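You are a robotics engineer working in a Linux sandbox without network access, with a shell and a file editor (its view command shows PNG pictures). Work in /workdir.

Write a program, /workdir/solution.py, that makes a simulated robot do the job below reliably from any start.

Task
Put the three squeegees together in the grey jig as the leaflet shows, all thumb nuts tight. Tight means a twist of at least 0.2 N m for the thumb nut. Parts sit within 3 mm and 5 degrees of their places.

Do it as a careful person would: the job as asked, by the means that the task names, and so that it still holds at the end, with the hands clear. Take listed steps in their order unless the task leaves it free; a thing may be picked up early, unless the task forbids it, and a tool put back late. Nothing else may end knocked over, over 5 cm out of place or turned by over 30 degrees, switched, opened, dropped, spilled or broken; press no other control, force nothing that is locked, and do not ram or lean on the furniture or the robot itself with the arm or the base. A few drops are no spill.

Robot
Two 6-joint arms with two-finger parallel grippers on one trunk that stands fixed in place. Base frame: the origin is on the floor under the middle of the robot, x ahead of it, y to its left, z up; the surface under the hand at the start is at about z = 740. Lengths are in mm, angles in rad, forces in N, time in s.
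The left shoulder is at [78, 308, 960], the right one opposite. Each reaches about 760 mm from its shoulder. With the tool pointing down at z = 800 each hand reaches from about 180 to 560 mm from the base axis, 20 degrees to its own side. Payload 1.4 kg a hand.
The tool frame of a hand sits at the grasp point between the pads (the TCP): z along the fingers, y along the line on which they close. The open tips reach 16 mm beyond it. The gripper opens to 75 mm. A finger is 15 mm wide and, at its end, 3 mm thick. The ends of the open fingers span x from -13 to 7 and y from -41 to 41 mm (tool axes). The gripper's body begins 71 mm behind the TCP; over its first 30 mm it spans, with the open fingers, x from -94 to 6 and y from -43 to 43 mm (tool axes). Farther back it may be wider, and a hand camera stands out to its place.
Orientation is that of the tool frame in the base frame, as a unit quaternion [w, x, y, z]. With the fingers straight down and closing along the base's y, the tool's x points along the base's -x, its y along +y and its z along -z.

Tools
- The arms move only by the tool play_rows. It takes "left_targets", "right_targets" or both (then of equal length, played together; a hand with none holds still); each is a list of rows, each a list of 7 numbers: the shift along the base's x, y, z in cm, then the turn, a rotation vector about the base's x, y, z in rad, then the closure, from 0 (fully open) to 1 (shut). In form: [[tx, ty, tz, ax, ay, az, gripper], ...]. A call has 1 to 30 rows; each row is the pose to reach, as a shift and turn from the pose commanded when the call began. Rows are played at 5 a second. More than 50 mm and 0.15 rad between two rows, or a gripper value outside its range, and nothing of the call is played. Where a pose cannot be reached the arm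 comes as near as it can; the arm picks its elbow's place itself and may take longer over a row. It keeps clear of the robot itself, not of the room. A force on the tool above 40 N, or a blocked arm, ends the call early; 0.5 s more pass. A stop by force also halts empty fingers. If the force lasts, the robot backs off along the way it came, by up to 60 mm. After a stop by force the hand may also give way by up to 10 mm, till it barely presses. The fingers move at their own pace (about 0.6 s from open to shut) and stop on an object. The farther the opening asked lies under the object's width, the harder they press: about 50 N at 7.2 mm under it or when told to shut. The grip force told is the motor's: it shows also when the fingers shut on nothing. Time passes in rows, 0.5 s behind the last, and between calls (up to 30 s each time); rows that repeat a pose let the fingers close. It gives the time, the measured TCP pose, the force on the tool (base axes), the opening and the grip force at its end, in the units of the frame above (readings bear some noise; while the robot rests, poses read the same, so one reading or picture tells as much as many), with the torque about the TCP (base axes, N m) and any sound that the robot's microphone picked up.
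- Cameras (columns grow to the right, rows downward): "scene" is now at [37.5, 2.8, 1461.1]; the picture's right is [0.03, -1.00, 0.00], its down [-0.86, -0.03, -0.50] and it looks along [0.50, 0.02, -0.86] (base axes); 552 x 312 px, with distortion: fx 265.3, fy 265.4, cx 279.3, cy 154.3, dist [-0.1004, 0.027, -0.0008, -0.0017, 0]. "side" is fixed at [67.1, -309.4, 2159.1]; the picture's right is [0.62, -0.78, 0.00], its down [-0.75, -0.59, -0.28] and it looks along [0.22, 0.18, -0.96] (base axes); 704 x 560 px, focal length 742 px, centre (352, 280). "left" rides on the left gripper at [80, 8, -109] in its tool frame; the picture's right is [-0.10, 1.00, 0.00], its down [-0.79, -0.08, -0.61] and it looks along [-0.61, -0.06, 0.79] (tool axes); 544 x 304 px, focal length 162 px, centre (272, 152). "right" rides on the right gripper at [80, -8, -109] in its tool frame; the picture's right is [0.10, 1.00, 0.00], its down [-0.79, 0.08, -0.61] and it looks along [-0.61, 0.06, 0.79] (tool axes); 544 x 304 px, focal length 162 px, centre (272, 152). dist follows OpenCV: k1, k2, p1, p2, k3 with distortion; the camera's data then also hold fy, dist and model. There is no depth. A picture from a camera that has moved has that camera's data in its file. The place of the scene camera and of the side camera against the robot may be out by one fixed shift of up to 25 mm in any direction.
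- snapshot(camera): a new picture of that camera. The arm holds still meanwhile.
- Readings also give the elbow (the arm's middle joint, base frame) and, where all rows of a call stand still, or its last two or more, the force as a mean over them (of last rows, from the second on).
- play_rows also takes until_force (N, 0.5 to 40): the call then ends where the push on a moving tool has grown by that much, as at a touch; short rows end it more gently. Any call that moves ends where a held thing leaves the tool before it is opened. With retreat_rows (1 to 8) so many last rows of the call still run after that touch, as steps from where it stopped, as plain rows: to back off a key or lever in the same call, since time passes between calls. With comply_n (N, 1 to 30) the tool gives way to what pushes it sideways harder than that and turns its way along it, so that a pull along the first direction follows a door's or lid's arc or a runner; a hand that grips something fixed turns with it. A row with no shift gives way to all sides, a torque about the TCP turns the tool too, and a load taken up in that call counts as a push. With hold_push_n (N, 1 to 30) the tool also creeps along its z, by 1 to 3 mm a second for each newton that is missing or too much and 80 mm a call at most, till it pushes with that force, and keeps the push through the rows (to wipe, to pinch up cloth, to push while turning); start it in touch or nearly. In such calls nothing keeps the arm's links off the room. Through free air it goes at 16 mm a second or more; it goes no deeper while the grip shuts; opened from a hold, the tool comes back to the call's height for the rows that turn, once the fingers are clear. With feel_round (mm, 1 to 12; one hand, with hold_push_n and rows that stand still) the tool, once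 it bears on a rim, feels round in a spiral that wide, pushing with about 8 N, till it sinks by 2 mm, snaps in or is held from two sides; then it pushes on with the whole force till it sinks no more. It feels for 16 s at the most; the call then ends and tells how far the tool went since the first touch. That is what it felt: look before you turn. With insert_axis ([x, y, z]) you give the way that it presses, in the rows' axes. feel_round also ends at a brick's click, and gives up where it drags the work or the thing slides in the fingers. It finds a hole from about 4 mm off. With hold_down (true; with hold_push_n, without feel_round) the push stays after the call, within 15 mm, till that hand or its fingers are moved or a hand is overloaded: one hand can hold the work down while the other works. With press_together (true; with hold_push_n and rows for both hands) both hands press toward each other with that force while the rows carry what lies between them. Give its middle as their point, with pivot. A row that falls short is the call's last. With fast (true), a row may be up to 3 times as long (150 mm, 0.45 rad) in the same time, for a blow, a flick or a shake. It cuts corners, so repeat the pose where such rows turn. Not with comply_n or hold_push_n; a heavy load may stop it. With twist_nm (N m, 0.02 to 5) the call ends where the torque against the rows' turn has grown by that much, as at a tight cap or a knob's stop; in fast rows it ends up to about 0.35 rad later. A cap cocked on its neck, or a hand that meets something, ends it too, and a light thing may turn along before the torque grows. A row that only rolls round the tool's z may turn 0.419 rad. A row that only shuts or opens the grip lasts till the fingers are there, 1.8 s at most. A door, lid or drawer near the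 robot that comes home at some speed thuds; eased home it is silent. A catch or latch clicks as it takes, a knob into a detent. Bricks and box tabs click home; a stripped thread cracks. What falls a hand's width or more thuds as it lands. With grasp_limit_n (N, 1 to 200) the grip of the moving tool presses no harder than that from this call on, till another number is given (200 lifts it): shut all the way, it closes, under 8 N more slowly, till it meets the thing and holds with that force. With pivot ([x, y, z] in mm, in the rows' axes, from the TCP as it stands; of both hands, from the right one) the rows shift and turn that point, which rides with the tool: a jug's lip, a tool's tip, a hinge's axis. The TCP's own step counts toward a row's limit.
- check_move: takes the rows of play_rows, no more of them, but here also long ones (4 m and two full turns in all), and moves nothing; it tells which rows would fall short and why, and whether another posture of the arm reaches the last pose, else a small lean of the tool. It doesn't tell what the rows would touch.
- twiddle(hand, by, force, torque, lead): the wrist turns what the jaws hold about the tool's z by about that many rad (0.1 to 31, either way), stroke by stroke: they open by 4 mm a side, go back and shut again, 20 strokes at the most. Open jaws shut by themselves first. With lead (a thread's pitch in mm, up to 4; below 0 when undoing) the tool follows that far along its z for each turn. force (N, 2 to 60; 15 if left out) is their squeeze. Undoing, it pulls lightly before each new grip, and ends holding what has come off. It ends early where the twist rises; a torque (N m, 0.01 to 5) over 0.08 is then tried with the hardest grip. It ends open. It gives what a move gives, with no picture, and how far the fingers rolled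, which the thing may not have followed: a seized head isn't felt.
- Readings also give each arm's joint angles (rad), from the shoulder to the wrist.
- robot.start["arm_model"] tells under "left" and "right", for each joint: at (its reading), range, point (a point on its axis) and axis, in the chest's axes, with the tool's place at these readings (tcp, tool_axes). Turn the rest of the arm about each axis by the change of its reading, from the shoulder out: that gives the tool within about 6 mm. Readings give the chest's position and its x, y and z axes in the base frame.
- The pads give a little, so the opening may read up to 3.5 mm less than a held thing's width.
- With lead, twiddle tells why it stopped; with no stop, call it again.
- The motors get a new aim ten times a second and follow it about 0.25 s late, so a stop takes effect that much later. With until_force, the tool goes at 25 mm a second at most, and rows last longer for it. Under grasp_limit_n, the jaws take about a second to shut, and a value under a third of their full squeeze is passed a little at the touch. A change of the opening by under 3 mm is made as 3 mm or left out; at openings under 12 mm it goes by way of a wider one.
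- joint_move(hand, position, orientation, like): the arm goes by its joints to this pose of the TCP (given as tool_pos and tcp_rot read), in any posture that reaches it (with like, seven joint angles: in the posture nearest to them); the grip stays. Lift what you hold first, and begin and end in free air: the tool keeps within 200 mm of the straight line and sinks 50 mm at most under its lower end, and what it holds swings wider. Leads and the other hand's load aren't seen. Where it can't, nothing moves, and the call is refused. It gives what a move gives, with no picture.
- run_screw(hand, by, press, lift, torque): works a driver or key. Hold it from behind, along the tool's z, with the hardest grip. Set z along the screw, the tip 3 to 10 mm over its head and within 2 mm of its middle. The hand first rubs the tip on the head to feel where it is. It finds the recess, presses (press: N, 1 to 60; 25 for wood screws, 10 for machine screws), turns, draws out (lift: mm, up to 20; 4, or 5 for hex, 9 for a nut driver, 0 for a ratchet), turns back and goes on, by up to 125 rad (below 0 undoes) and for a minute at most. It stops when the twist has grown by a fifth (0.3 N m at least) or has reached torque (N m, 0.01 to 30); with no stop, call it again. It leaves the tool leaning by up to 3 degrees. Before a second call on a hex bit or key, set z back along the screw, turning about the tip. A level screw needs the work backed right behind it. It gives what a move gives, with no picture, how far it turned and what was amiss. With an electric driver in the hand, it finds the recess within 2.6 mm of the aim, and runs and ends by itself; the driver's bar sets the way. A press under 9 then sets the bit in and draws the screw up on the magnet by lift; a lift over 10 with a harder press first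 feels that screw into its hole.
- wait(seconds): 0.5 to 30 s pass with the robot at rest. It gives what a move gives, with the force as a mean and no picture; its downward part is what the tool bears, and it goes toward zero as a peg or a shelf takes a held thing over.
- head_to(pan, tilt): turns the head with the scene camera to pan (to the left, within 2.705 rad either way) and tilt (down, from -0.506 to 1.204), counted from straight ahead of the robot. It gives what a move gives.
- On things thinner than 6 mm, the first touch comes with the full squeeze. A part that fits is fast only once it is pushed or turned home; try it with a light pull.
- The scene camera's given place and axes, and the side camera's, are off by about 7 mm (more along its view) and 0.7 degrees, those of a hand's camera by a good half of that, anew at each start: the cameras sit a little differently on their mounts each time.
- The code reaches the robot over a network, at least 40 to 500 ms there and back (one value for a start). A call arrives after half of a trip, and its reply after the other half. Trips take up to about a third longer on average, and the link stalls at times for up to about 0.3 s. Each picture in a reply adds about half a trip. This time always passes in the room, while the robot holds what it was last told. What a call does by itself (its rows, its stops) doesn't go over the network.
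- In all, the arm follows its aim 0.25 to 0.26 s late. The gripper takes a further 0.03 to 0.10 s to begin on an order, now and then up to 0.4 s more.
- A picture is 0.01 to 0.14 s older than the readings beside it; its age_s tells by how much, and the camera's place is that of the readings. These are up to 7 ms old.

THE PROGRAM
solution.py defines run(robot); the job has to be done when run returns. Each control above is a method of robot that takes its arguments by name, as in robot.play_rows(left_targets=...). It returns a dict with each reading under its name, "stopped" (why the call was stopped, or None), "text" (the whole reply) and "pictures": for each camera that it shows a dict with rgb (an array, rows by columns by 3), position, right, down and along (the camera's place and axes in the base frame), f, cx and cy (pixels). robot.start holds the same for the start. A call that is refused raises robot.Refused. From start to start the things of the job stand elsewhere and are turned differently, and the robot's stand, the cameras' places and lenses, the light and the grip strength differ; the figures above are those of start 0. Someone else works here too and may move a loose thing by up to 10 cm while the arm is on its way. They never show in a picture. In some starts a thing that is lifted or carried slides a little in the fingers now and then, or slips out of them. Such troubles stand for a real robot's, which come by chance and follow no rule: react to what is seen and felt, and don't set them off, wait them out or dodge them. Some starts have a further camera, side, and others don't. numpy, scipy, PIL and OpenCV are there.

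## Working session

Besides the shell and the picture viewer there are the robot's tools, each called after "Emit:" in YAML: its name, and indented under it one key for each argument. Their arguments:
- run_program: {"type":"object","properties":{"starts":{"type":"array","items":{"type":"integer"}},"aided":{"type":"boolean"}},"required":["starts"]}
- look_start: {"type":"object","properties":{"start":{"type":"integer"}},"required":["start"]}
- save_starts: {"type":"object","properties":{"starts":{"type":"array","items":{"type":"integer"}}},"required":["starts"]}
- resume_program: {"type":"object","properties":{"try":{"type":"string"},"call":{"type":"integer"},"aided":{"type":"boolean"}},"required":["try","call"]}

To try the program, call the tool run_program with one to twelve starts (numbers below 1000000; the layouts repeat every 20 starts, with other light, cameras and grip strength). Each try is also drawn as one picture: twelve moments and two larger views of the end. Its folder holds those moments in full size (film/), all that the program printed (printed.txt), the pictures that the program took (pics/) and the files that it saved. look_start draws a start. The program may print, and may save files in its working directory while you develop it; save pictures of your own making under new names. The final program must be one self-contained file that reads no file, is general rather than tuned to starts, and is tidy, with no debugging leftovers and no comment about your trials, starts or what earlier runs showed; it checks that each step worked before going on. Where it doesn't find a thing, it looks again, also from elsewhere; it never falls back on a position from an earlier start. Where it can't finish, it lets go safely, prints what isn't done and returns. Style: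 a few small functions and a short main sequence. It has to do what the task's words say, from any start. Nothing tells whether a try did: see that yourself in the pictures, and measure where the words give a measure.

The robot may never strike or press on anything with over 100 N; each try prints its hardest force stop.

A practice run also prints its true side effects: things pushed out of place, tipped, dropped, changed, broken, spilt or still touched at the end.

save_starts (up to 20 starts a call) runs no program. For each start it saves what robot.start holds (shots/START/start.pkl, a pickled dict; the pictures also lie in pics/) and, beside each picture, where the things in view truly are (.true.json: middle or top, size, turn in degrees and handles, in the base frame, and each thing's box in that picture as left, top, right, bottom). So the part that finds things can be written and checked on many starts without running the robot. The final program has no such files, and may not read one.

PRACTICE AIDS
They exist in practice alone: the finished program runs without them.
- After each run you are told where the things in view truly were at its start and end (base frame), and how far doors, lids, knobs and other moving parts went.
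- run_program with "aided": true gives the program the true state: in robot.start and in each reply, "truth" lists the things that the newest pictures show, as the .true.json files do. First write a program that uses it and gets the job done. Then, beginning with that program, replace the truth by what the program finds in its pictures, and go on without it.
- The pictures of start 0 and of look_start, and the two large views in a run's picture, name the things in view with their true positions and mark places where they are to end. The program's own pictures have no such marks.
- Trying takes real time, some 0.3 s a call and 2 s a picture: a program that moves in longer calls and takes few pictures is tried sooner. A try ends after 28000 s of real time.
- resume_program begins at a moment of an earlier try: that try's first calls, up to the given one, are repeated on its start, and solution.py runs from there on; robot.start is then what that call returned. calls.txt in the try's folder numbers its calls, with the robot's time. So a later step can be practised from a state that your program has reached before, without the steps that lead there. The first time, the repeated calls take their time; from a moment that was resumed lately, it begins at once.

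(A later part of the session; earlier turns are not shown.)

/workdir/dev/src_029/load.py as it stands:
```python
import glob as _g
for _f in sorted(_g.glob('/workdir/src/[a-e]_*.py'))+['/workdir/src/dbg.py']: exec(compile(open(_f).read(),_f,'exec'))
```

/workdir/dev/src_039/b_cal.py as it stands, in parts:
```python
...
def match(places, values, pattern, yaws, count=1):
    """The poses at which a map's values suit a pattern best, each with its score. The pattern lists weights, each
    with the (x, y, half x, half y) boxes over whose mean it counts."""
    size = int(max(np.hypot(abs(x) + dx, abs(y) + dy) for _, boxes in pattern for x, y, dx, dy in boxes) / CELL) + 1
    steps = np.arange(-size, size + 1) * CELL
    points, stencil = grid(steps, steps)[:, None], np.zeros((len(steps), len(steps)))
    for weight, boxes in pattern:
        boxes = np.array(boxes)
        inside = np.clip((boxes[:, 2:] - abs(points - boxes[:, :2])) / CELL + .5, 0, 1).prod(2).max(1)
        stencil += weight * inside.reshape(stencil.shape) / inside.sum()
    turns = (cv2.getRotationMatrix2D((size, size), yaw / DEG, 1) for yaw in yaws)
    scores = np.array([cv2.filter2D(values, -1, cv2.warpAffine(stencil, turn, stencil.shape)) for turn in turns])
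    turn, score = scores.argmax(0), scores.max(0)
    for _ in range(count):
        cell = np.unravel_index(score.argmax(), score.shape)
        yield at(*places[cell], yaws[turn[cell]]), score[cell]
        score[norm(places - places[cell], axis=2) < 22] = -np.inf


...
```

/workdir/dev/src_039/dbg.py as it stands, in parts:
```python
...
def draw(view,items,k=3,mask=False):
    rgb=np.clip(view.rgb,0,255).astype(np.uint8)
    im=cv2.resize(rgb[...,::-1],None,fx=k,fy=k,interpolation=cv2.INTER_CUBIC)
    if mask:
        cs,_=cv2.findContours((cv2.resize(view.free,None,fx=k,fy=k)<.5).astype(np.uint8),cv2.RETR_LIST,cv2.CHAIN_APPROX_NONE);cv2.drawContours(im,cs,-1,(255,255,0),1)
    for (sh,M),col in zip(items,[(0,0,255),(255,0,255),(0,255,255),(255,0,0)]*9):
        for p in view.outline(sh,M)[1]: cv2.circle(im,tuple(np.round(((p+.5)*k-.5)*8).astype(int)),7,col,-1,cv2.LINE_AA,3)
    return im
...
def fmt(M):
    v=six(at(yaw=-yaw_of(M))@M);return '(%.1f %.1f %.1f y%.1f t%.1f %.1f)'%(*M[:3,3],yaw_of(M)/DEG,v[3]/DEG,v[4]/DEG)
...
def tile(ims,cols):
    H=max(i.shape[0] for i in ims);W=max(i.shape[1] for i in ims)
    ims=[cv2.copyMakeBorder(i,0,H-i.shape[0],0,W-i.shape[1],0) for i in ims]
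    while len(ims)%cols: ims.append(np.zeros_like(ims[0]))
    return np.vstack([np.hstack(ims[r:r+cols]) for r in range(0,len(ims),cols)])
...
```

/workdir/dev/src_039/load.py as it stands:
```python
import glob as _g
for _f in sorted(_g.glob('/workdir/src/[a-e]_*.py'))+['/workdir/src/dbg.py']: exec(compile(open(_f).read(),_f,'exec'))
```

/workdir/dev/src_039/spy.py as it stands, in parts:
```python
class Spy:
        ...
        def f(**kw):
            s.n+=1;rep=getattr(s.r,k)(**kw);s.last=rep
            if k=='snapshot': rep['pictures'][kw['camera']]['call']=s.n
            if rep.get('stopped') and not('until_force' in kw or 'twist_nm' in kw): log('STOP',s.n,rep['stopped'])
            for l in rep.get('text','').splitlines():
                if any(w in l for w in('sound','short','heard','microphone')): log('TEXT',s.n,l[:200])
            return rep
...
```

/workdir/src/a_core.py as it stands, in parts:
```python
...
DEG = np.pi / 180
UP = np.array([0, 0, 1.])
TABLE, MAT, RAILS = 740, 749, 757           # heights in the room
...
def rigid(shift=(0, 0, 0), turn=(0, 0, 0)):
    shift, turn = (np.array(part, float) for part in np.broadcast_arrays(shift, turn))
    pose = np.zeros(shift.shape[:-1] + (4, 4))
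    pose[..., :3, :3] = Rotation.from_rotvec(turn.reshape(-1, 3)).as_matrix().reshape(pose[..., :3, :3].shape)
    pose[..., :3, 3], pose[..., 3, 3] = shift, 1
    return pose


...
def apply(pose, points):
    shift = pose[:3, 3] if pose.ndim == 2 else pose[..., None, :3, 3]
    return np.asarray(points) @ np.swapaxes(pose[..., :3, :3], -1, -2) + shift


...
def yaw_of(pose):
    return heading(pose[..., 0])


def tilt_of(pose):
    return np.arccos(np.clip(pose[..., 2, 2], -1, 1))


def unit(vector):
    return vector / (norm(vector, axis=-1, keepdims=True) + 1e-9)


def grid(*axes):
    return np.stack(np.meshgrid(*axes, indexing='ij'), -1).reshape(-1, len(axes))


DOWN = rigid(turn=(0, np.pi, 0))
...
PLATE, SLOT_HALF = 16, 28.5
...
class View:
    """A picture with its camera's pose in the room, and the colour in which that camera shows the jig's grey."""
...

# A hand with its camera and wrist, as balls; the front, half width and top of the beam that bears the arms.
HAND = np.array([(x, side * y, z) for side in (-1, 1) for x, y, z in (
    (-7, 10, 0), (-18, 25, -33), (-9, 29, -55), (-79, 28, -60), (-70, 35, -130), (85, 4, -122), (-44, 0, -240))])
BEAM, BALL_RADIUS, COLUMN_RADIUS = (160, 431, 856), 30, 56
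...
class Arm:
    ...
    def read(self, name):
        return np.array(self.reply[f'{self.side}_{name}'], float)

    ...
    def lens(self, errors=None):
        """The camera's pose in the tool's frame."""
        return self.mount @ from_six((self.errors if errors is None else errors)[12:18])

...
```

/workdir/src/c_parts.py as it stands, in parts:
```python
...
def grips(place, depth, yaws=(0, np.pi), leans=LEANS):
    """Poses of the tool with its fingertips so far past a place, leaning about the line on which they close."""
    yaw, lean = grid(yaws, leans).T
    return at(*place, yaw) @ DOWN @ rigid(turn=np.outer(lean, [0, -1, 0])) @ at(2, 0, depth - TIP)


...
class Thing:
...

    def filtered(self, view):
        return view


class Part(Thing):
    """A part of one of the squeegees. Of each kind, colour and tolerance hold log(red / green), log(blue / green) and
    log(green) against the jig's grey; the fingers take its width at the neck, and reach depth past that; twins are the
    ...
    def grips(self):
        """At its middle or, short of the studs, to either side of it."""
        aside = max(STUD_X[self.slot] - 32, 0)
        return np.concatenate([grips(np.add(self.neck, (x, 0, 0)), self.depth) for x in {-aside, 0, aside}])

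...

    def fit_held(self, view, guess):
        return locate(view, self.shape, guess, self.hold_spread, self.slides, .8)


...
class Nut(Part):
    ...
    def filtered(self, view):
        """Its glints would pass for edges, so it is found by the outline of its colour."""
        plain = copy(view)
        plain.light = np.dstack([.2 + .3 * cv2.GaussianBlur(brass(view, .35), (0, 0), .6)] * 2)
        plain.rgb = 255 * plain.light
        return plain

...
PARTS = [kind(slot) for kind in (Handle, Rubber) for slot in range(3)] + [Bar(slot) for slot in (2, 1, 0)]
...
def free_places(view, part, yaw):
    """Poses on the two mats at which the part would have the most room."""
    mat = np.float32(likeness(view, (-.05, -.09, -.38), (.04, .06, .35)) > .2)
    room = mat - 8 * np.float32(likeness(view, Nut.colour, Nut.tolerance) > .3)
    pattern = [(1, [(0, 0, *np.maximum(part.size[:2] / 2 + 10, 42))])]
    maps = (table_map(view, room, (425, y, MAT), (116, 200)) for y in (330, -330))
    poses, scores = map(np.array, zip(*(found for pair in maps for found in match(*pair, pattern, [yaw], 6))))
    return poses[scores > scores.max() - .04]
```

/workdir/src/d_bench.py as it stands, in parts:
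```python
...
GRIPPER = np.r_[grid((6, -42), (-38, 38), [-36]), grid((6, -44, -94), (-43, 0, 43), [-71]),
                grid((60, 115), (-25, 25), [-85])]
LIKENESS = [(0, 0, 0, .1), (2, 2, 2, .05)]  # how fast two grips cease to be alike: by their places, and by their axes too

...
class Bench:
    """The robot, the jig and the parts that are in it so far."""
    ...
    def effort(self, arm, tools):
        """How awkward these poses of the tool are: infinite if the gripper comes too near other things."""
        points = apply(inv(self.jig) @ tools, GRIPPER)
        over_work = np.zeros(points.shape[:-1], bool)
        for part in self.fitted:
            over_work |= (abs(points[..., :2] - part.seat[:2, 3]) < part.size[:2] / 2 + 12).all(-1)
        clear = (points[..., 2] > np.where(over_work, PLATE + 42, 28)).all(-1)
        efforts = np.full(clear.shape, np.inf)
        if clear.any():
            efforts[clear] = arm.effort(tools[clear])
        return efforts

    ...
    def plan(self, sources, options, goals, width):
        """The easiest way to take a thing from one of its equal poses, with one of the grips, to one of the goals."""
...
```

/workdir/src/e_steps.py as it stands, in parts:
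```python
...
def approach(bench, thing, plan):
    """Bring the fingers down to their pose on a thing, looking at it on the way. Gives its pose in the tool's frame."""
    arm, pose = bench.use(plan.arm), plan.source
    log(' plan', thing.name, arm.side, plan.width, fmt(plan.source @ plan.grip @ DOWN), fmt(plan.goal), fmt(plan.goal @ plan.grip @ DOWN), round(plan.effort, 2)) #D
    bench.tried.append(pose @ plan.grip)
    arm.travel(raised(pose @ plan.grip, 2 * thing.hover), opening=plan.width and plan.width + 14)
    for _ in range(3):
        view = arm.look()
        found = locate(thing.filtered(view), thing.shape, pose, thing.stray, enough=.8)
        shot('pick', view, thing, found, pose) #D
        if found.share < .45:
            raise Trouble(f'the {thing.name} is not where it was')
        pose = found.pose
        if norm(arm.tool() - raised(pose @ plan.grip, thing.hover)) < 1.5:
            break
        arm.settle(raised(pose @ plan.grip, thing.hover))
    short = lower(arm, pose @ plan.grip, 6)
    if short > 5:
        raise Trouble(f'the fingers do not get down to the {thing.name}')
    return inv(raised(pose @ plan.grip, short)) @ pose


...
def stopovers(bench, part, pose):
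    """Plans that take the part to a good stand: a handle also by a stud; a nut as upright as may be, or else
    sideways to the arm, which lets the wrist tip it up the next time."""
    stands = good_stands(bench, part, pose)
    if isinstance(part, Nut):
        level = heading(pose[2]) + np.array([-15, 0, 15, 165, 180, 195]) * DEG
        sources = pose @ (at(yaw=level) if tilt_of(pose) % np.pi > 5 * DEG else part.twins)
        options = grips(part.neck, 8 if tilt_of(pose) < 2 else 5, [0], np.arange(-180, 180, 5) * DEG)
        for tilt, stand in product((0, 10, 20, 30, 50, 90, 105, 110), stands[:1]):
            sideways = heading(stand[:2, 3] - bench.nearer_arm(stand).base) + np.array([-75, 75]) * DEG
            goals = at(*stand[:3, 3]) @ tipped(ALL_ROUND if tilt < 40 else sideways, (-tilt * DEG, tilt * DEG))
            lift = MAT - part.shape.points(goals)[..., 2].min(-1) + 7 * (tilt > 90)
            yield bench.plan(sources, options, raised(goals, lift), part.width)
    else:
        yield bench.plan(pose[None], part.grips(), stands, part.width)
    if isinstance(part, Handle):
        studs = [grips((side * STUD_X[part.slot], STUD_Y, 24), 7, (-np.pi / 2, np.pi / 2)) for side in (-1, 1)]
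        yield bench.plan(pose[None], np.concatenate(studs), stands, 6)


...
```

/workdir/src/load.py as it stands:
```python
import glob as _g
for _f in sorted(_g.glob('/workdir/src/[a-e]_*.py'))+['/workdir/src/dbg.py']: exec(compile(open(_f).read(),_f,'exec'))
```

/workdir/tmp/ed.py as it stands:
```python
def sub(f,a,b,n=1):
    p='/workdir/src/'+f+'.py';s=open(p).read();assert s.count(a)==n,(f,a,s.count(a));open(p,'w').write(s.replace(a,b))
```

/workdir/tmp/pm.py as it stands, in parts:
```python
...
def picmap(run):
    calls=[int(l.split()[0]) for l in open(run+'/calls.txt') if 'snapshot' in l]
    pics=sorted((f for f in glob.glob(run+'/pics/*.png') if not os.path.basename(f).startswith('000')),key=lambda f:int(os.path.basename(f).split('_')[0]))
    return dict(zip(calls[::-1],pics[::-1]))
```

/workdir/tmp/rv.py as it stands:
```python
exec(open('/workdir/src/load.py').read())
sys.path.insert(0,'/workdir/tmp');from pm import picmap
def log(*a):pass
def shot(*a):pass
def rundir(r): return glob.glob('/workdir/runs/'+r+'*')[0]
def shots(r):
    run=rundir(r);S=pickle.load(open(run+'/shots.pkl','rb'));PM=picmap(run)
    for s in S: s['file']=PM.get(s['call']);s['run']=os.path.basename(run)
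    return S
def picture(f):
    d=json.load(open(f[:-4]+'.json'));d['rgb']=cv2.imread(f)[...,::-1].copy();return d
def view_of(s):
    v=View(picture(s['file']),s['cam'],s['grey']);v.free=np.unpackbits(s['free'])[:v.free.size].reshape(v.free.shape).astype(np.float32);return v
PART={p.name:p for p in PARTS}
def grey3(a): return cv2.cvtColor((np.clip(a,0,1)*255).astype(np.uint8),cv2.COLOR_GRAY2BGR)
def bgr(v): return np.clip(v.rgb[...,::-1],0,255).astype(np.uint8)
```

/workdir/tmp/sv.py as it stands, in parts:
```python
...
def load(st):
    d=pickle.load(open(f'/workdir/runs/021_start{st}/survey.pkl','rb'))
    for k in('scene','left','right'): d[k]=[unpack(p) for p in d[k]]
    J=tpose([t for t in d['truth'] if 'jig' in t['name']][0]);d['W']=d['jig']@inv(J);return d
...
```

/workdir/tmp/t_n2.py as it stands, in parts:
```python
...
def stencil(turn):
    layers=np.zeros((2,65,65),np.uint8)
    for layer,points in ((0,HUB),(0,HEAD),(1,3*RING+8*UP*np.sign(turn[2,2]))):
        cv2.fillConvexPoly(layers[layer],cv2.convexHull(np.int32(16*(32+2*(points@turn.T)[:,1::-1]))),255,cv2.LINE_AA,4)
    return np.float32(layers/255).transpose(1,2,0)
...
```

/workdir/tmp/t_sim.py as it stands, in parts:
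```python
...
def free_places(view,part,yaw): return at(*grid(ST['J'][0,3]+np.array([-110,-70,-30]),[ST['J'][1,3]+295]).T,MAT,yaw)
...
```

```bash
cd /workdir && python3 tmp/sh.py 044_start411 928 1067 1088 k=1.6 c=3 r=130 && cp tmp/m.png tmp/m1.png && python3 tmp/sh.py 044_start404 1140 1160 734 k=1.6 c=3 r=130 && cp tmp/m.png tmp/m2.png && python3 tmp/sh.py 044_start409 380-395 k=1.6 c=4 r=130 && python3 -c "
import cv2,numpy as np
I=[cv2.imread('/workdir/tmp/%s.png'%n) for n in('m1','m2','m')];W=max(i.shape[1] for i in I)
cv2.imwrite('/workdir/tmp/m.png',np.vstack([cv2.copyMakeBorder(i,0,0,0,W-i.shape[1],0) for i in I]))"; awk '/^CHECKPOINT 375/{f=1} f' runs/044_start409/log.txt | head -42 | cut -c1-220
```

```text
3
3
4
CHECKPOINT 375
== place short squeegee's left nut t 650.0
jig (377.3 -16.0 740.0 y-90.1 t0.0 0.0) 0.5
  beyond 4.0
  spotted (202.0 394.0 749.0 y0.0 t0.0 0.0)
TEXT 383 left hand out of reach, approached as far as the arm can: row 13 (row 13: the arm would meet the robot's body; short by 3.0 mm and 0.14 rad)
   ~382 examine short squeegee's left nut 0.26 [8.5 -3.0 3.0 | -76.1 0.0 163.1] (210.5 391.0 752.0 y180.0 t0.0 50.0)
   ~384 examine short squeegee's left nut 0.26 [8.5 -3.0 3.0 | -76.1 0.0 163.1] (210.5 391.0 752.0 y180.0 t0.0 50.0)
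 plan short squeegee's left nut left 26 (200.8 391.0 767.2 y-0.0 t0.0 5.0) (309.0 356.0 751.1 y20.0 t-0.0 -20.0) (308.2 355.7 769.1 y20.0 t-0.0 35.0) 1.2
TEXT 388 left hand out of reach, approached as far as the arm can: row 11 (row 11: the arm would meet the robot's body; short by 15.0 mm and 0.0 rad)
   ~389 pick short squeegee's left nut 0.62 [2.8 1.5 3.7 | 0.1 0.1 -0.0] 
   settled 3 [-2.58 -2.73  8.24]
   ~393 pick short squeegee's left nut 0.0 [-0.0 0.0 0.0 | -0.0 -0.0 0.0] 
TROUBLE the short squeegee's left nut is not where it was
== place short squeegee's left nut t 695.3
jig (377.9 -16.0 740.0 y-90.1 t0.0 0.1) 0.52
  beyond 4.6
  spotted (202.0 394.0 749.0 y0.0 t0.0 0.0)
TEXT 401 left hand out of reach, approached as far as the arm can: row 12 (row 12: the arm would meet the robot's body; short by 1.0 mm and 0.07 rad)
   ~400 examine short squeegee's left nut 0.27 [9.1 -3.1 2.4 | -76.1 0.0 163.1] (211.1 390.9 751.4 y180.0 t0.0 50.0)
   ~402 examine short squeegee's left nut 0.26 [9.1 -3.1 2.4 | -76.1 0.0 163.1] (211.1 390.9 751.4 y180.0 t0.0 50.0)
 plan short squeegee's left nut left 26 (201.3 389.5 766.5 y-8.6 t11.5 5.8) (309.0 356.0 751.1 y20.0 t-0.0 -20.0) (308.2 355.7 769.1 y20.0 t-0.0 35.0) 2.63
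TEXT 406 left hand out of reach, approached as far as the arm can: row 13 (row 13: the arm would meet the robot's body; short by 10.0 mm and 0.052 rad)
   ~407 pick short squeegee's left nut 0.89 [4.7 3.5 6.3 | -0.1 0.2 0.0] 
   settled 3 [-0.62 -1.74  9.36]
   ~411 pick short squeegee's left nut 0.09 [8.7 1.9 -7.3 | 0.0 -0.0 0.0] 
TROUBLE the short squeegee's left nut is not where it was
== place short squeegee's left nut t 736.1
jig (377.3 -16.0 740.0 y-90.1 t0.0 0.0) 0.5
  beyond 4.0
  spotted (202.0 394.0 749.0 y0.0 t0.0 0.0)
TEXT 419 left hand out of reach, approached as far as the arm can: row 12 (row 12: the arm would meet the robot's body; short by 1.0 mm and 0.087 rad)
   ~418 examine short squeegee's left nut 0.25 [8.8 -3.3 4.1 | -76.1 0.0 163.1] (210.8 390.7 753.1 y180.0 t0.0 50.0)
   ~420 examine short squeegee's left nut 0.26 [8.8 -3.3 4.1 | -76.1 0.0 163.1] (210.8 390.7 753.1 y180.0 t0.0 50.0)
 plan short squeegee's left nut left 26 (200.9 392.1 768.2 y8.6 t-11.5 5.8) (309.0 356.0 751.1 y20.0 t-0.0 -20.0) (308.2 355.7 769.1 y20.0 t-0.0 35.0) 3.62
TEXT 424 left hand out of reach, approached as far as the arm can: row 19 (row 19: the arm would meet the robot's body; short by 7.0 mm and 0.0 rad)
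   ~425 pick short squeegee's left nut 0.5 [-2.8 -0.1 -3.5 | -0.0 0.0 -0.0] 
   settled 3 [-1.44 -2.23  3.14]
   ~429 pick short squeegee's left nut 0.0 [-0.0 0.0 0.0 | -0.0 0.0 0.0] 
TROUBLE the short squeegee's left nut is not where it was
== place short squeegee's left nut t 778.5
jig (377.3 -16.0 740.0 y-90.1 t0.0 0.0) 0.5
```

View /workdir/tmp/m.png

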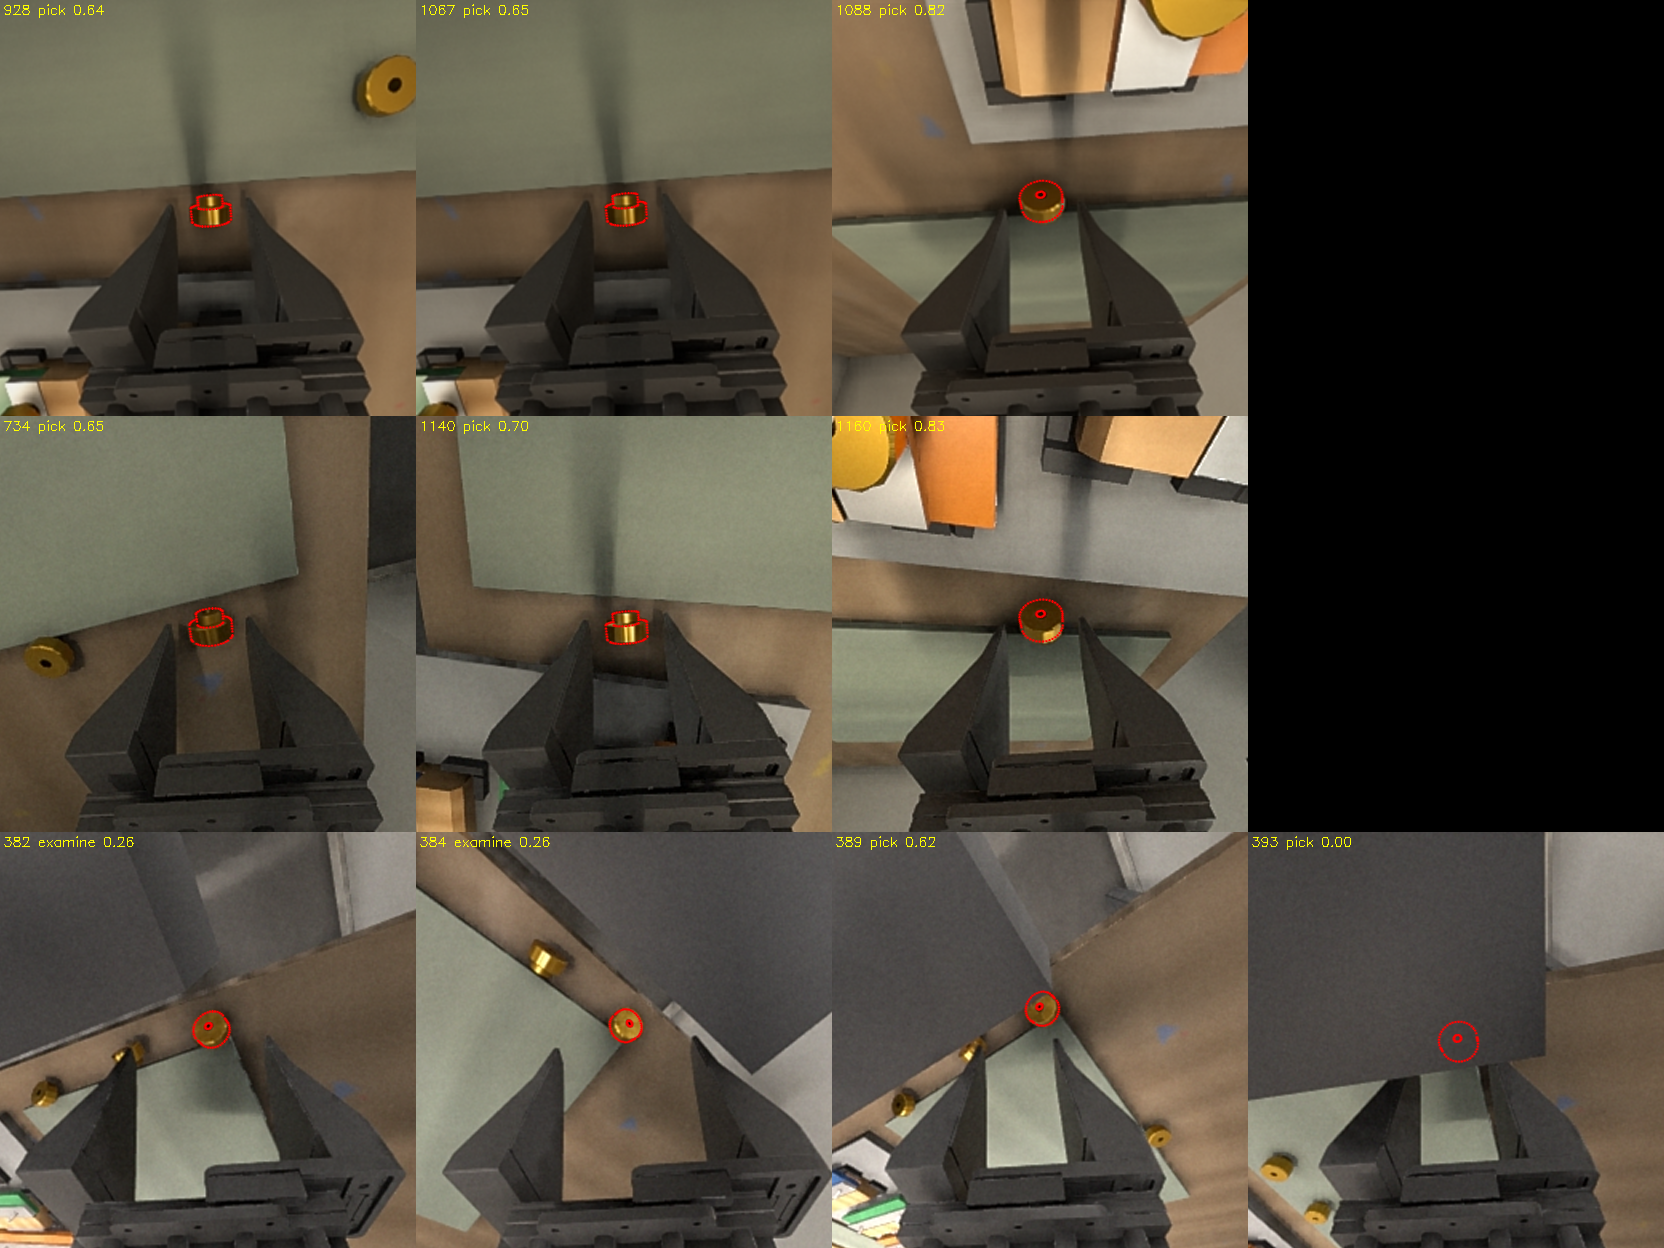

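```bash
cd /workdir && grep -H "left the tool" runs/0[34]*/log.txt | grep STOP | cut -c1-70 | while IFS= read l; do d=${l%%:*}; n=$(echo "$l" | sed 's/.*STOP \([0-9]*\).*/\1/'); echo "$d $n $(awk -v n="STOP $n" '/^==/{c=$0} index($0,n)==1{print c; exit}' $d)"; done | grep -v _jig | cut -c6-120; awk '/^CHECKPOINT 151/{f=1} f' runs/044_start402/log.txt | head -60 | cut -c1-200; ls runs/044_start402/film
```

```text
036_start200/log.txt 192 == place long handle t 207.1
036_start200/log.txt 214 == place long handle t 233.7
036_start200/log.txt 874 == place medium squeegee's right nut t 1366.7
036_start202/log.txt 339 == place short bar t 471.3
036_start204/log.txt 472 == place medium bar t 629.5
036_start204/log.txt 654 == place short squeegee's right nut t 980.3
036_start206/log.txt 121 == place short handle t 132.3
036_start209/log.txt 115 == place short handle t 125.4
036_start209/log.txt 392 == place medium bar t 529.4
039_start305/log.txt 142 == place short handle t 173.4
039_start305/log.txt 191 == place medium handle t 245.1
039_start305/log.txt 1143 == tighten long squeegee's left nut t 1934.8
039_start305/log.txt 1160 == tighten long squeegee's left nut t 2140.7
039_start305/log.txt 1177 == tighten long squeegee's left nut t 2168.9
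039_start305/log.txt 1194 == tighten long squeegee's left nut t 2199.2
039_start309/log.txt 154 == place medium handle t 189.3
039_start312/log.txt 417 == place medium bar t 519.8
039_start313/log.txt 149 == place short handle t 148.4
039_start313/log.txt 575 == place short squeegee's left nut t 700.3
039_start313/log.txt 927 == place short squeegee's right nut t 1429.5
039_start315/log.txt 1637 == place medium squeegee's left nut t 2630.5
043_start309/log.txt 201 == place medium rubber t 285.9
043_start318/log.txt 521 == place medium squeegee's right nut t 736.1
044_start402/log.txt 192 == place long handle t 227.0
044_start408/log.txt 467 == place short squeegee's left nut t 664.3
044_start408/log.txt 1107 == place long squeegee's right nut t 2147.3
044_start415/log.txt 541 == place short squeegee's left nut t 663.5
044_start416/log.txt 777 == place medium squeegee's left nut t 1302.6
CHECKPOINT 151
== place long handle t 188.8
jig (370.9 81.1 740.0 y-91.7 t-0.0 -0.0) 0.89
  beyond 4.8
  spotted (574.0 436.0 749.0 y96.0 t0.0 0.0)
   ~158 examine long handle 0.66 [2.7 -0.6 3.0 | -0.2 -0.6 -1.7] (574.4 438.8 752.0 y94.3 t-0.2 -0.6)
 plan long handle left 6 (589.0 369.7 783.3 y4.3 t-0.0 -25.0) (541.0 368.0 749.0 y88.3 t0.0 0.0) (548.4 297.8 780.3 y-1.7 t0.0 -25.0) 2.81
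   ~163 pick long handle 0.59 [-0.6 -2.0 -0.2 | -0.3 -0.6 0.1] 
   settled 2 [-0.06  0.03 -0.08]
   ~166 pick long handle 0.63 [-1.8 -0.2 -0.2 | -0.0 -0.2 0.0] 
   settled 1 [-0.29  0.15  0.19]
   ~168 pick long handle 0.63 [-0.2 0.2 -0.2 | 0.0 0.1 0.0] 
  lowered [0.5 -0.7 0.8 | 0.0 0.2 -0.2] [ 0.7  0.3 -0.5] False
  gripped 4.6
  lowered [2.5 0.1 2.1 | 0.1 -0.0 0.1] [-0.5  0.  -0.2] True
== place long handle t 227.0
jig (370.9 81.0 740.0 y-91.6 t-0.0 -0.0) 0.89
  beyond 4.8
  spotted (541.0 368.0 749.0 y88.3 t0.0 0.0)
   ~181 examine long handle 0.68 [1.6 -0.6 1.9 | 0.0 -0.5 0.3] (541.7 369.5 750.9 y88.6 t0.0 -0.5)
 plan long handle left 30 (528.6 367.9 776.9 y88.6 t-0.0 -0.0) (470.9 78.2 756.0 y-91.6 t-0.0 -0.0) (484.0 79.8 782.0 y-91.6 t-0.0 -0.0) 0.25
   ~183 pick long handle 0.72 [1.4 2.9 -0.3 | 0.1 -0.6 0.2] 
   settled 1 [-0.64 -0.78 -0.34]
   ~185 pick long handle 0.89 [0.3 -1.1 0.2 | -0.1 -0.2 0.0] 
   settled 1 [ 0.61 -0.12  0.5 ]
   ~187 pick long handle 0.77 [0.0 0.4 -0.7 | 0.1 0.2 -0.0] 
  lowered [0.3 0.9 0.2 | 0.1 -0.2 0.2] [-1.9 -0.6  0.1] False
  gripped 29.3
STOP 192 stopped in row 6 (left hand): the held thing left the tool; the commanded pose is now the measured one
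TROUBLE stopped in row 6 (left hand): the held thing left the tool; the commanded pose is now the measured one
== place long handle t 253.1
jig (371.2 81.0 740.0 y-91.6 t-0.0 -0.0) 0.89
  beyond 5.0
  spotted (574.0 98.0 749.0 y96.0 t0.0 0.0)
   ~201 examine long handle 0.33 [-5.7 -5.8 16.2 | -0.3 -0.1 178.9] (580.4 93.0 765.2 y-85.1 t-0.1 0.2)
  spotted (638.0 154.0 749.0 y159.0 t0.0 0.0)
   ~204 examine long handle 0.27 [-28.3 -2.8 18.9 | 0.3 -10.7 176.8] (665.4 146.4 767.9 y-23.8 t-6.9 -0.3)
  spotted (644.0 110.0 749.0 y0.0 t0.0 0.0)
   ~207 examine long handle 0.26 [16.5 -34.1 -2.7 | -6.7 -2.9 2.7] (660.5 75.9 746.3 y2.9 t-6.8 -2.7)
  spotted (578.0 102.0 749.0 y96.0 t0.0 0.0)
   ~212 examine long handle 0.37 [2.5 -3.9 13.7 | -0.4 3.5 179.0] (581.6 104.9 762.7 y-85.0 t2.2 0.2)
  spotted (642.0 150.0 749.0 y159.0 t0.0 0.0)
   ~215 examine long handle 0.25 [-22.7 -5.6 19.4 | 0.3 -9.4 177.4] (665.2 147.0 768.4 y-23.3 t-6.1 -0.3)
  spotted (648.0 108.0 749.0 y177.0 t0.0 0.0)
   ~218 examine long handle 0.28 [-7.9 6.2 1.1 | -3.7 2.6 9.0] (655.5 101.4 750.1 y-174.1 t-3.5 2.8)
  spotted (570.0 94.0 749.0 y93.0 t0.0 0.0)
   ~223 examine long handle 0.32 [-1.3 -10.7 15.9 | 0.5 -0.4 -178.0] (580.7 93.3 764.9 y-85.0 t0.3 0.3)
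  spotted (592.0 102.0 749.0 y108.0 t0.0 0.0)
   ~226 examine long handle 0.24 [-21.4 -5.8 25.2 | -2.2 -2.4 177.3] (604.2 83.4 774.2 y-74.7 t-1.6 1.4)
  spotted (632.0 150.0 749.0 y162.0 t0.0 0.0)
   ~229 examine long handle 0.26 [18.7 3.4 16.8 | -0.3 -1.1 -5.2] (613.1 152.5 765.8 y156.8 t-0.3 -1.1)
  spotted (630.0 156.0 749.0 y162.0 t0.0 0.0)
   ~234 examine long handle 0.23 [2.4 27.2 -10.0 | 7.0 2.2 3.0] (619.4 130.8 739.0 y165.1 t7.0 2.0)
  spotted (642.0 112.0 749.0 y6.0 t0.0 0.0)
   ~237 examine long handle 0.31 [9.6 -22.3 15.7 | 0.9 -4.8 -1.1] (653.8 90.8 764.7 y4.9 t1.0 -4.8)
  spotted (574.0 98.0 749.0 y96.0 t0.0 0.0)
   ~240 examine long handle 0.3 [-5.0 -5.7 15.9 | -0.3 -0.2 178.9] (580.2 93.6 764.9 y-85.1 t-0.1 0.2)
  spotted (576.0 104.0 749.0 y96.0 t0.0 0.0)
   ~245 examine long handle 0.39 [-9.0 -8.0 10.2 | -0.2 7.7 178.6] (584.9 95.8 759.2 y-85.2 t5.0 0.2)
  spotted (690.0 42.0 749.0 y24.0 t0.0 0.0)
00_0s.png
01_171s.png
02_394s.png
03_831s.png
04_1136s.png
05_1532s.png
06_1788s.png
07_2173s.png
08_2467s.png
09_2664s.png
10_2854s.png
11_3228s.png
```

View /workdir/runs/044_start402/film.png

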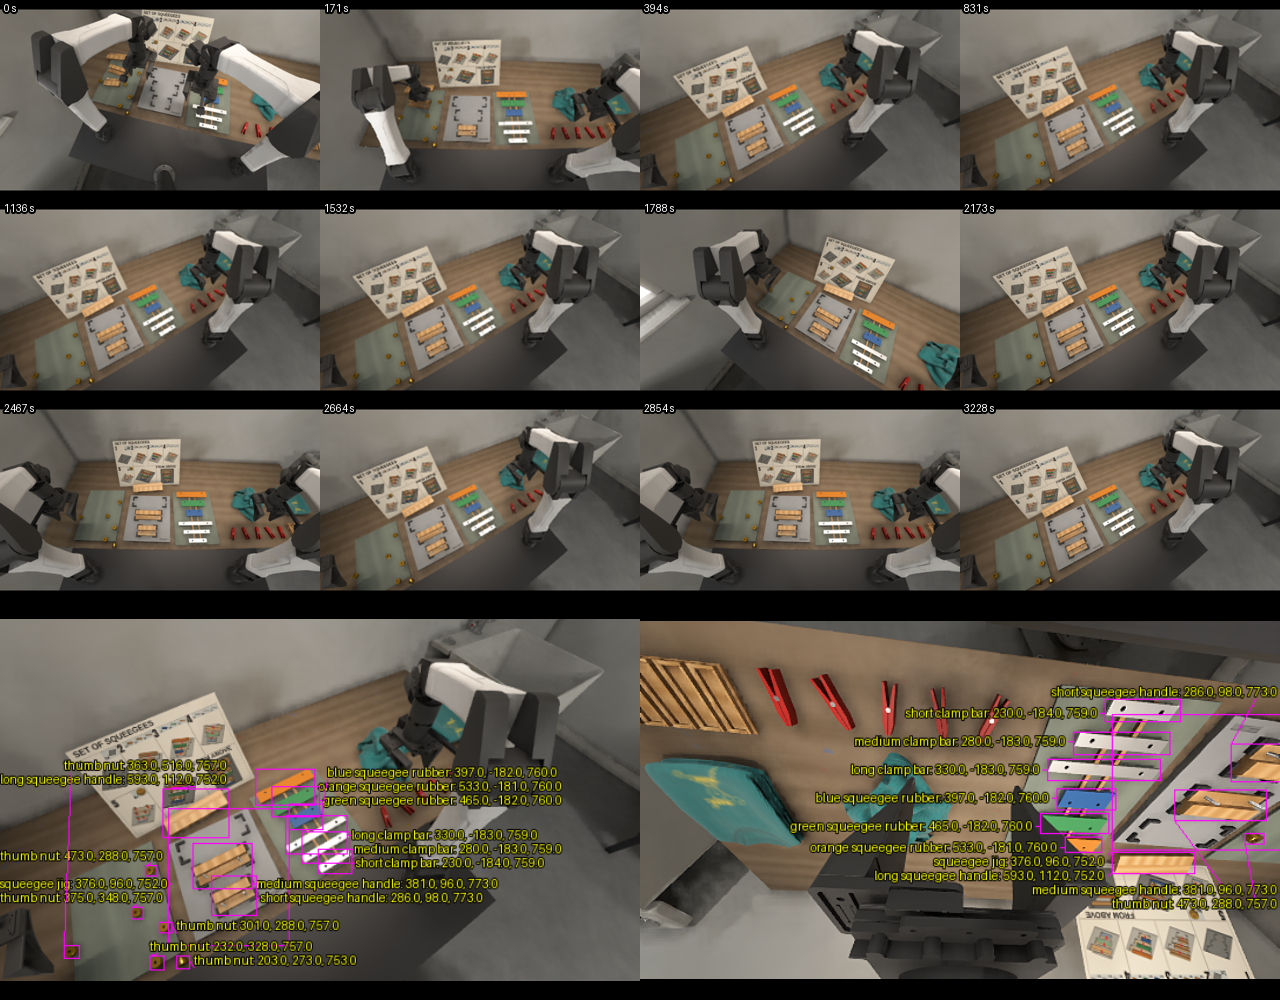

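```bash
cd /workdir && cat > tmp/t_coll.py <<'E'
exec(open('/workdir/tmp/rv.py').read())
for r,c,ck in (('044_start411',928,None),('044_start411',1067,None),('044_start404',1140,None),('044_start404',734,None),('044_start415',928,None)):
    S=[s for s in shots(r) if s['call']==c][0];d=rundir(r)
    ck=max(int(f.split('_')[-1][:-4]) for f in glob.glob(d+'/state_*.pkl') if int(f.split('_')[-1][:-4])<c)
    st=pickle.load(open(d+'/state_%d.pkl'%ck,'rb'))
    class R: start=st['start']
    b=Bench(R);b.jig=st['jig'];b.fitted=[PARTS[i] for i in st['fitted']]
    for a,s in zip(b.arms,st['arms']): a.errors=s[0]
    a=b.arms['right' in S['file']];tool=S['cam']@inv(a.lens());T=inv(b.jig)@tool
    print(r,c,a.side,fmt(T@DOWN),len(b.fitted))
    P=np.r_[GRIPPER,grid((-94,-44),(-60,60),(-85,-100))]
    for g,p in zip(P,apply(T,P)):
        if p[2]<75 and abs(p[0])<135: print('   ',g,p)
E
python3 tmp/t_coll.py; cat tmp/t_right2.py; cat tmp/ed.py
```

```text
044_start411 928 left (-171.7 119.9 34.5 y1.1 t-0.9 21.1) 13
    [-42 -38 -36] [-118.6    83.55   53.49]
    [-42  38 -36] [-120.57  159.51   52.34]
    [-94 -43 -71] [-57.37  80.34  67.45]
    [-94   0 -71] [-58.49 123.32  66.8 ]
    [-94  43 -71] [-59.6  166.3   66.15]
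044_start411 1067 left (-172.6 120.1 35.6 y1.2 t-0.1 20.6) 14
    [-42 -38 -36] [-119.85   83.27   54.59]
    [-42  38 -36] [-121.47  159.25   54.46]
    [-94 -43 -71] [-58.78  79.59  69.11]
    [-94   0 -71] [-59.7  122.58  69.04]
    [-94  43 -71] [-60.61 165.57  68.96]
044_start404 1140 left (-160.6 27.6 37.7 y13.0 t-0.3 21.1) 14
    [-42 -38 -36] [-101.19    2.48   56.28]
    [-42  38 -36] [-118.43   76.5    55.88]
    [-94 -43 -71] [-40.54  11.54  70.19]
    [-94   0 -71] [-50.3   53.42  69.96]
    [-94  43 -71] [-60.05  95.3   69.74]
044_start404 734 left (-446.3 -31.6 31.3 y175.2 t0.1 10.8) 11
044_start415 928 left (-150.2 -82.3 31.9 y58.3 t-1.2 -29.4) 12
    [  6 -38 -36] [-130.74 -121.65   61.06]
exec(open('/workdir/tmp/rv.py').read())
class R: start=pickle.load(open('/workdir/shots/0/start.pkl','rb'))
b=Bench(R());b.overview=lambda:None;b.jig=at(375,0,740,-np.pi/2);b.arms[0].wall=570;n=PARTS[9];b.fitted=PARTS[:9]
def free_places(view,part,yaw): return at(*grid([310,370,430],[300]).T,MAT,yaw)
for x,y in eval(sys.argv[1]):
  o=[]
  for tilt,yaw in [(180,0)]:
    P=at(x,y,0,yaw*DEG)@rigid(turn=(0,tilt*DEG,0));P=raised(P,740-n.shape.points(P)[:,2].min());s=''
    for k in range(4):
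        pl=next(filter(None,stopovers(b,n,P)),None)
        if not pl: s+='X';break
        P=pl.goal;t=round(tilt_of(P)/DEG);s+='%d>'%t
        if t<40: break
    o.append(s)
  print(x,y,*o)
def sub(f,a,b,n=1):
    p='/workdir/src/'+f+'.py';s=open(p).read();assert s.count(a)==n,(f,a,s.count(a));open(p,'w').write(s.replace(a,b))
```

```bash
cd /workdir && cp -r src dev/src_044 && cd tmp && python3 - <<'E'
from ed import sub
sub('b_cal',"    scores = np.array([cv2.filter2D(values, -1, cv2.warpAffine(stencil, turn, stencil.shape)) for turn in turns])\n",
"    stencils = (cv2.warpAffine(stencil, turn, stencil.shape) for turn in turns)\n    scores = np.array([cv2.filter2D(values, -1, stencil, borderType=cv2.BORDER_CONSTANT) for stencil in stencils])\n")
sub('c_parts',"(425, y, MAT), (116, 200))","(425, y, MAT), (160, 240))")
sub('c_parts','''    def filtered(self, view):
        return view
''','''    def filtered(self, view):
        return view

    def levelled(self, view, pose, earlier):
        return pose
''')
sub('c_parts','''    def fit_held(self, view, guess):
        """In the shade''','''    def levelled(self, view, pose, earlier):
        """One picture tells little of its distance, so it is moved along the ray towards its earlier height."""
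        ray = unit((pose - view.pose)[:3, 3])
        return rigid(ray * ray[2] * (earlier - pose)[2, 3]) @ pose

    def fit_held(self, view, guess):
        """In the shade''')
sub('e_steps',"        pose = found.pose\n        if norm(arm","        pose = thing.levelled(view, found.pose, plan.source)\n        if norm(arm")
sub('e_steps',"        options = grips(part.neck, 8 if tilt_of(pose) < 2 else 5, [0], np.arange(-180, 180, 5) * DEG)\n",
"        neck, depth = (part.neck, 8) if tilt_of(pose) < 2 else (8 * UP, 5)\n        options = grips(neck, depth, [0], np.arange(-180, 180, 5) * DEG)\n")
sub('e_steps',"90, 105, 110), stands","90, 105, 110, 180), stands")
sub('e_steps',"+ 7 * (tilt > 90)","+ 7 * (90 < tilt < 180)")
sub('a_core',"# A hand with its camera and wrist, as balls;","# A hand with its wrist, its camera and that one's view, as balls;")
sub('a_core',"(-70, 35, -130), (85, 4, -122), (-44, 0, -240))])","(-70, 35, -130), (-44, 0, -240), (85, 4, -122), (30, 0, -70))])")
sub('d_bench',"np.where(over_work, PLATE + 42, 28))","np.where(over_work, HEADROOM, 28))")
sub('d_bench',"LIKENESS = [","HEADROOM = PLATE + np.where(GRIPPER[:, 0] < -90, 56, 42)        # how high they have to stay over the squeegees\nLIKENESS = [")
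E
cd ..; cat src/load.py; cat tmp/t_sim.py; cat tmp/lay.py
```

```text
import glob as _g
for _f in sorted(_g.glob('/workdir/src/[a-e]_*.py'))+['/workdir/src/dbg.py']: exec(compile(open(_f).read(),_f,'exec'))
# offline walk through the decisions on all layouts
exec(open('/workdir/tmp/rv.py').read());exec(open('/workdir/tmp/lay.py').read())
NAME={'short rubber':'blue','medium rubber':'green','long rubber':'orange','short bar':'short clamp','medium bar':'medium clamp','long bar':'long clamp'}
def truth(L,p):
    key=NAME.get(p.name,p.name.replace(' handle',' squeegee handle'));t=[t for t in L if t['name'].startswith(key)][0];P=tpose(t);P[2,3]=MAT if 'handle' in key else RAILS;return P
class R: start=pickle.load(open('/workdir/shots/0/start.pkl','rb'))
ST={}
def approach(bench,thing,plan): ST['plan']=plan
def drag(arm,way,lift=0): ST['pose']=rigid(way*(1-6/norm(way)))@ST['pose'];ST['what']='pull%d/l%d'%(norm(way),tilt_of(ST['plan'].source@ST['plan'].grip@DOWN)/DEG+.5)
def carry(bench,part,plan,deliver): ST['pose']=plan.goal;ST['what']='stop%d(%.1f)'%(plan.width,plan.effort)
def free_places(view,part,yaw): return at(*grid(ST['J'][0,3]+np.array([-110,-70,-30]),[ST['J'][1,3]+295]).T,MAT,yaw)
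Arm.go=lambda *a,**k:None
for k in map(int,sys.argv[1:] or range(20)):
    b=Bench(R());b.overview=lambda:None;L=layout(k);J=ST['J']=tpose([t for t in L if 'jig' in t['name']][0]);t0=time.time()
    far=max((J@p.seat)[0,3] for p in PARTS if isinstance(p,Strip));b.jig=J;b.jig=at(-overreach(b,Bar(1)))@J;b.arms[0].wall=J[1,3]+570;out=[]
    for p in PARTS[:9]:
        ST['pose']=truth(L,p);res=[]
        try:
          for _ in range(6):
            pl=plan_seating(b,p,ST['pose'])
            if pl: res.append('%.1f%s'%(pl.effort,pl.arm.side[0]));break
            rearrange(b,p,ST['pose']);res.append(ST['what'])
        except Trouble as e: res.append('FAIL '+str(e))
        if len(res)>1 or not pl or pl.effort>1.4: out.append(p.name[0]+p.name.split()[1][0]+':'+'>'.join(res))
        b.fitted.append(p)
    print(k,int(b.jig[0,3]),*out,'%.0fs'%(time.time()-t0))
import json,glob
def layout(k):
    T={}
    for s in (k,k+20):
      for f in sorted(glob.glob('/workdir/shots/%d/pics/*.true.json'%s)):
        for t in json.load(open(f))['things']:
            key=(t['name'],)+((round(t['centre'][0]/12),round(t['centre'][1]/12)) if 'nut' in t['name'] else ())
            if s==k: T.setdefault(key,t)
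    return list(T.values())
```

```bash
cd /workdir && (python3 tmp/t_sim.py 0 1 2 3 4 5 6 7 8 9 > tmp/o1 & python3 tmp/t_sim.py 10 11 12 13 14 15 16 17 18 19 > tmp/o2; wait; cat tmp/o1 tmp/o2); cat > tmp/t_free.py <<'E'
exec(open('/workdir/tmp/rv.py').read())
ims=[]
for d in sorted(glob.glob('/workdir/runs/044_*')):
    PM=picmap(d);cks=sorted(int(f.split('_')[-1][:-4]) for f in glob.glob(d+'/state_*.pkl'))
    ck=cks[min(len(cks)-1,int(sys.argv[1]))];st=pickle.load(open(d+'/state_%d.pkl'%ck,'rb'))
    f=PM[min(c for c in PM if c>ck and 'scene' in PM[c])];v=View(picture(f),grey=st['grey']);part=PARTS[int(sys.argv[2])]
    P=free_places(v,part,yaw_of(st['jig']));print(d[-3:],P[:,:2,3].astype(int).tolist())
    ims.append(draw(v,[(part.shape,p) for p in P],2)[120:440,250:850])
cv2.imwrite('/workdir/tmp/m.png',tile(ims,3))
E
python3 tmp/t_free.py 14 9
```

```text
0 375 lh:stop6(2.4)>1.5l lr:pull80/l25>0.3r 4s
1 375 lh:stop30(3.0)>0.3l lr:pull72/l15>0.8r 3s
2 375 lh:1.5l lr:1.5r 2s
3 375 lh:stop6(3.3)>0.4l lr:pull80/l25>1.5r lb:1.9r 4s
4 375 lh:stop6(2.8)>0.4l lr:pull80/l25>1.6r lb:2.0r 3s
5 355 lh:stop6(2.8)>0.1l sr:stop42(0.4)>2.5r mr:pull55/l15>0.9r lr:pull80/l25>0.4r 5s
6 375 lh:stop6(2.0)>0.8l lr:pull65/l15>0.3r 3s
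7 375 mh:stop30(1.5)>0.2l lh:stop6(3.3)>0.8l lr:pull80/l25>0.4r 4s
8 375 lh:stop6(2.0)>1.5l lr:pull80/l15>0.3r 3s
9 375 1s
10 375 lh:stop6(2.8)>0.4l mr:pull71/l15>0.2r lr:pull80/l30>pull64/l15>0.7r 6s
11 375 lh:pull80/l35>stop6(2.8)>0.2l mr:1.5r lr:pull80/l25>1.5r lb:1.9r 4s
12 375 lh:pull80/l25>0.5l lr:pull80/l20>1.5r lb:1.9r 4s
13 375 sh:stop30(0.2)>0.2l lh:stop6(2.5)>0.8l lr:pull80/l25>0.4r 5s
14 375 lh:stop6(2.8)>0.8l lr:pull80/l25>0.4r 3s
15 375 lh:stop6(2.4)>0.8l lr:pull80/l25>0.4r 4s
16 375 lh:stop6(2.8)>1.5l lr:pull80/l25>0.3r 3s
17 375 lh:stop30(2.7)>0.8l mr:pull62/l15>0.2r lr:pull80/l30>pull56/l10>0.4r 5s
18 375 lh:stop6(3.3)>1.8l lr:pull65/l15>0.3r 4s
19 375 lh:stop6(1.9)>1.5l lr:pull77/l15>0.3r 4s
400 [[371, 200], [371, 222], [373, 164], [387, 182], [391, 210], [401, 164], [377, -304], [399, -302], [421, -302], [443, -302], [465, -302], [487, -300]]
402 [[309, 342], [309, 364], [309, 386], [309, 408], [309, 430], [329, 418]]
404 [[387, 410], [387, 432], [389, 330], [389, 352], [389, 374], [389, 454], [477, -144], [453, -146], [377, -148], [403, -146], [505, -144], [527, -144]]
408 [[333, 240], [333, 262], [333, 284], [335, 206], [349, 224], [351, 298], [333, -262], [355, -262], [377, -262], [399, -262], [421, -264], [443, -264]]
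409 [[309, 270], [309, 292], [309, 314], [309, 336], [309, 358], [329, 280], [309, -400], [309, -248], [331, -400], [331, -248], [353, -400], [353, -248]]
410 [[365, 450], [367, 418], [377, 398], [383, 434], [383, 464], [393, 414], [373, -332], [373, -180], [395, -180], [417, -180], [425, -332], [439, -180]]
411 [[345, 344], [347, 366], [347, 388], [347, 410], [347, 432], [349, 454], [349, -262], [435, -262], [377, -262], [407, -262], [457, -262], [501, -264]]
413 [[357, 378], [361, 332], [361, 354], [365, 282], [365, 304], [367, 398], [365, -206], [387, -208], [409, -208], [431, -208], [453, -210], [475, -210]]
414 [[371, 366], [373, 230], [387, 382], [395, 232], [403, 366], [417, 232], [397, -240], [521, -228], [441, -236], [495, -230], [463, -234], [419, -238]]
415 [[347, 210], [347, 232], [349, 254], [351, 276], [351, 298], [353, 320], [345, -410], [347, -260], [369, -260], [391, -260], [413, -260], [431, -412]]
416 [[431, 284], [445, 302], [453, 230], [453, 252], [453, 274], [455, 194], [363, -298], [385, -298], [407, -298], [429, -298], [451, -298], [473, -298]]
419 [[309, 174], [309, 196], [309, 218], [309, 240], [309, 262], [309, 284], [309, -274], [331, -272], [353, -270], [375, -268], [397, -268], [419, -266]]
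```

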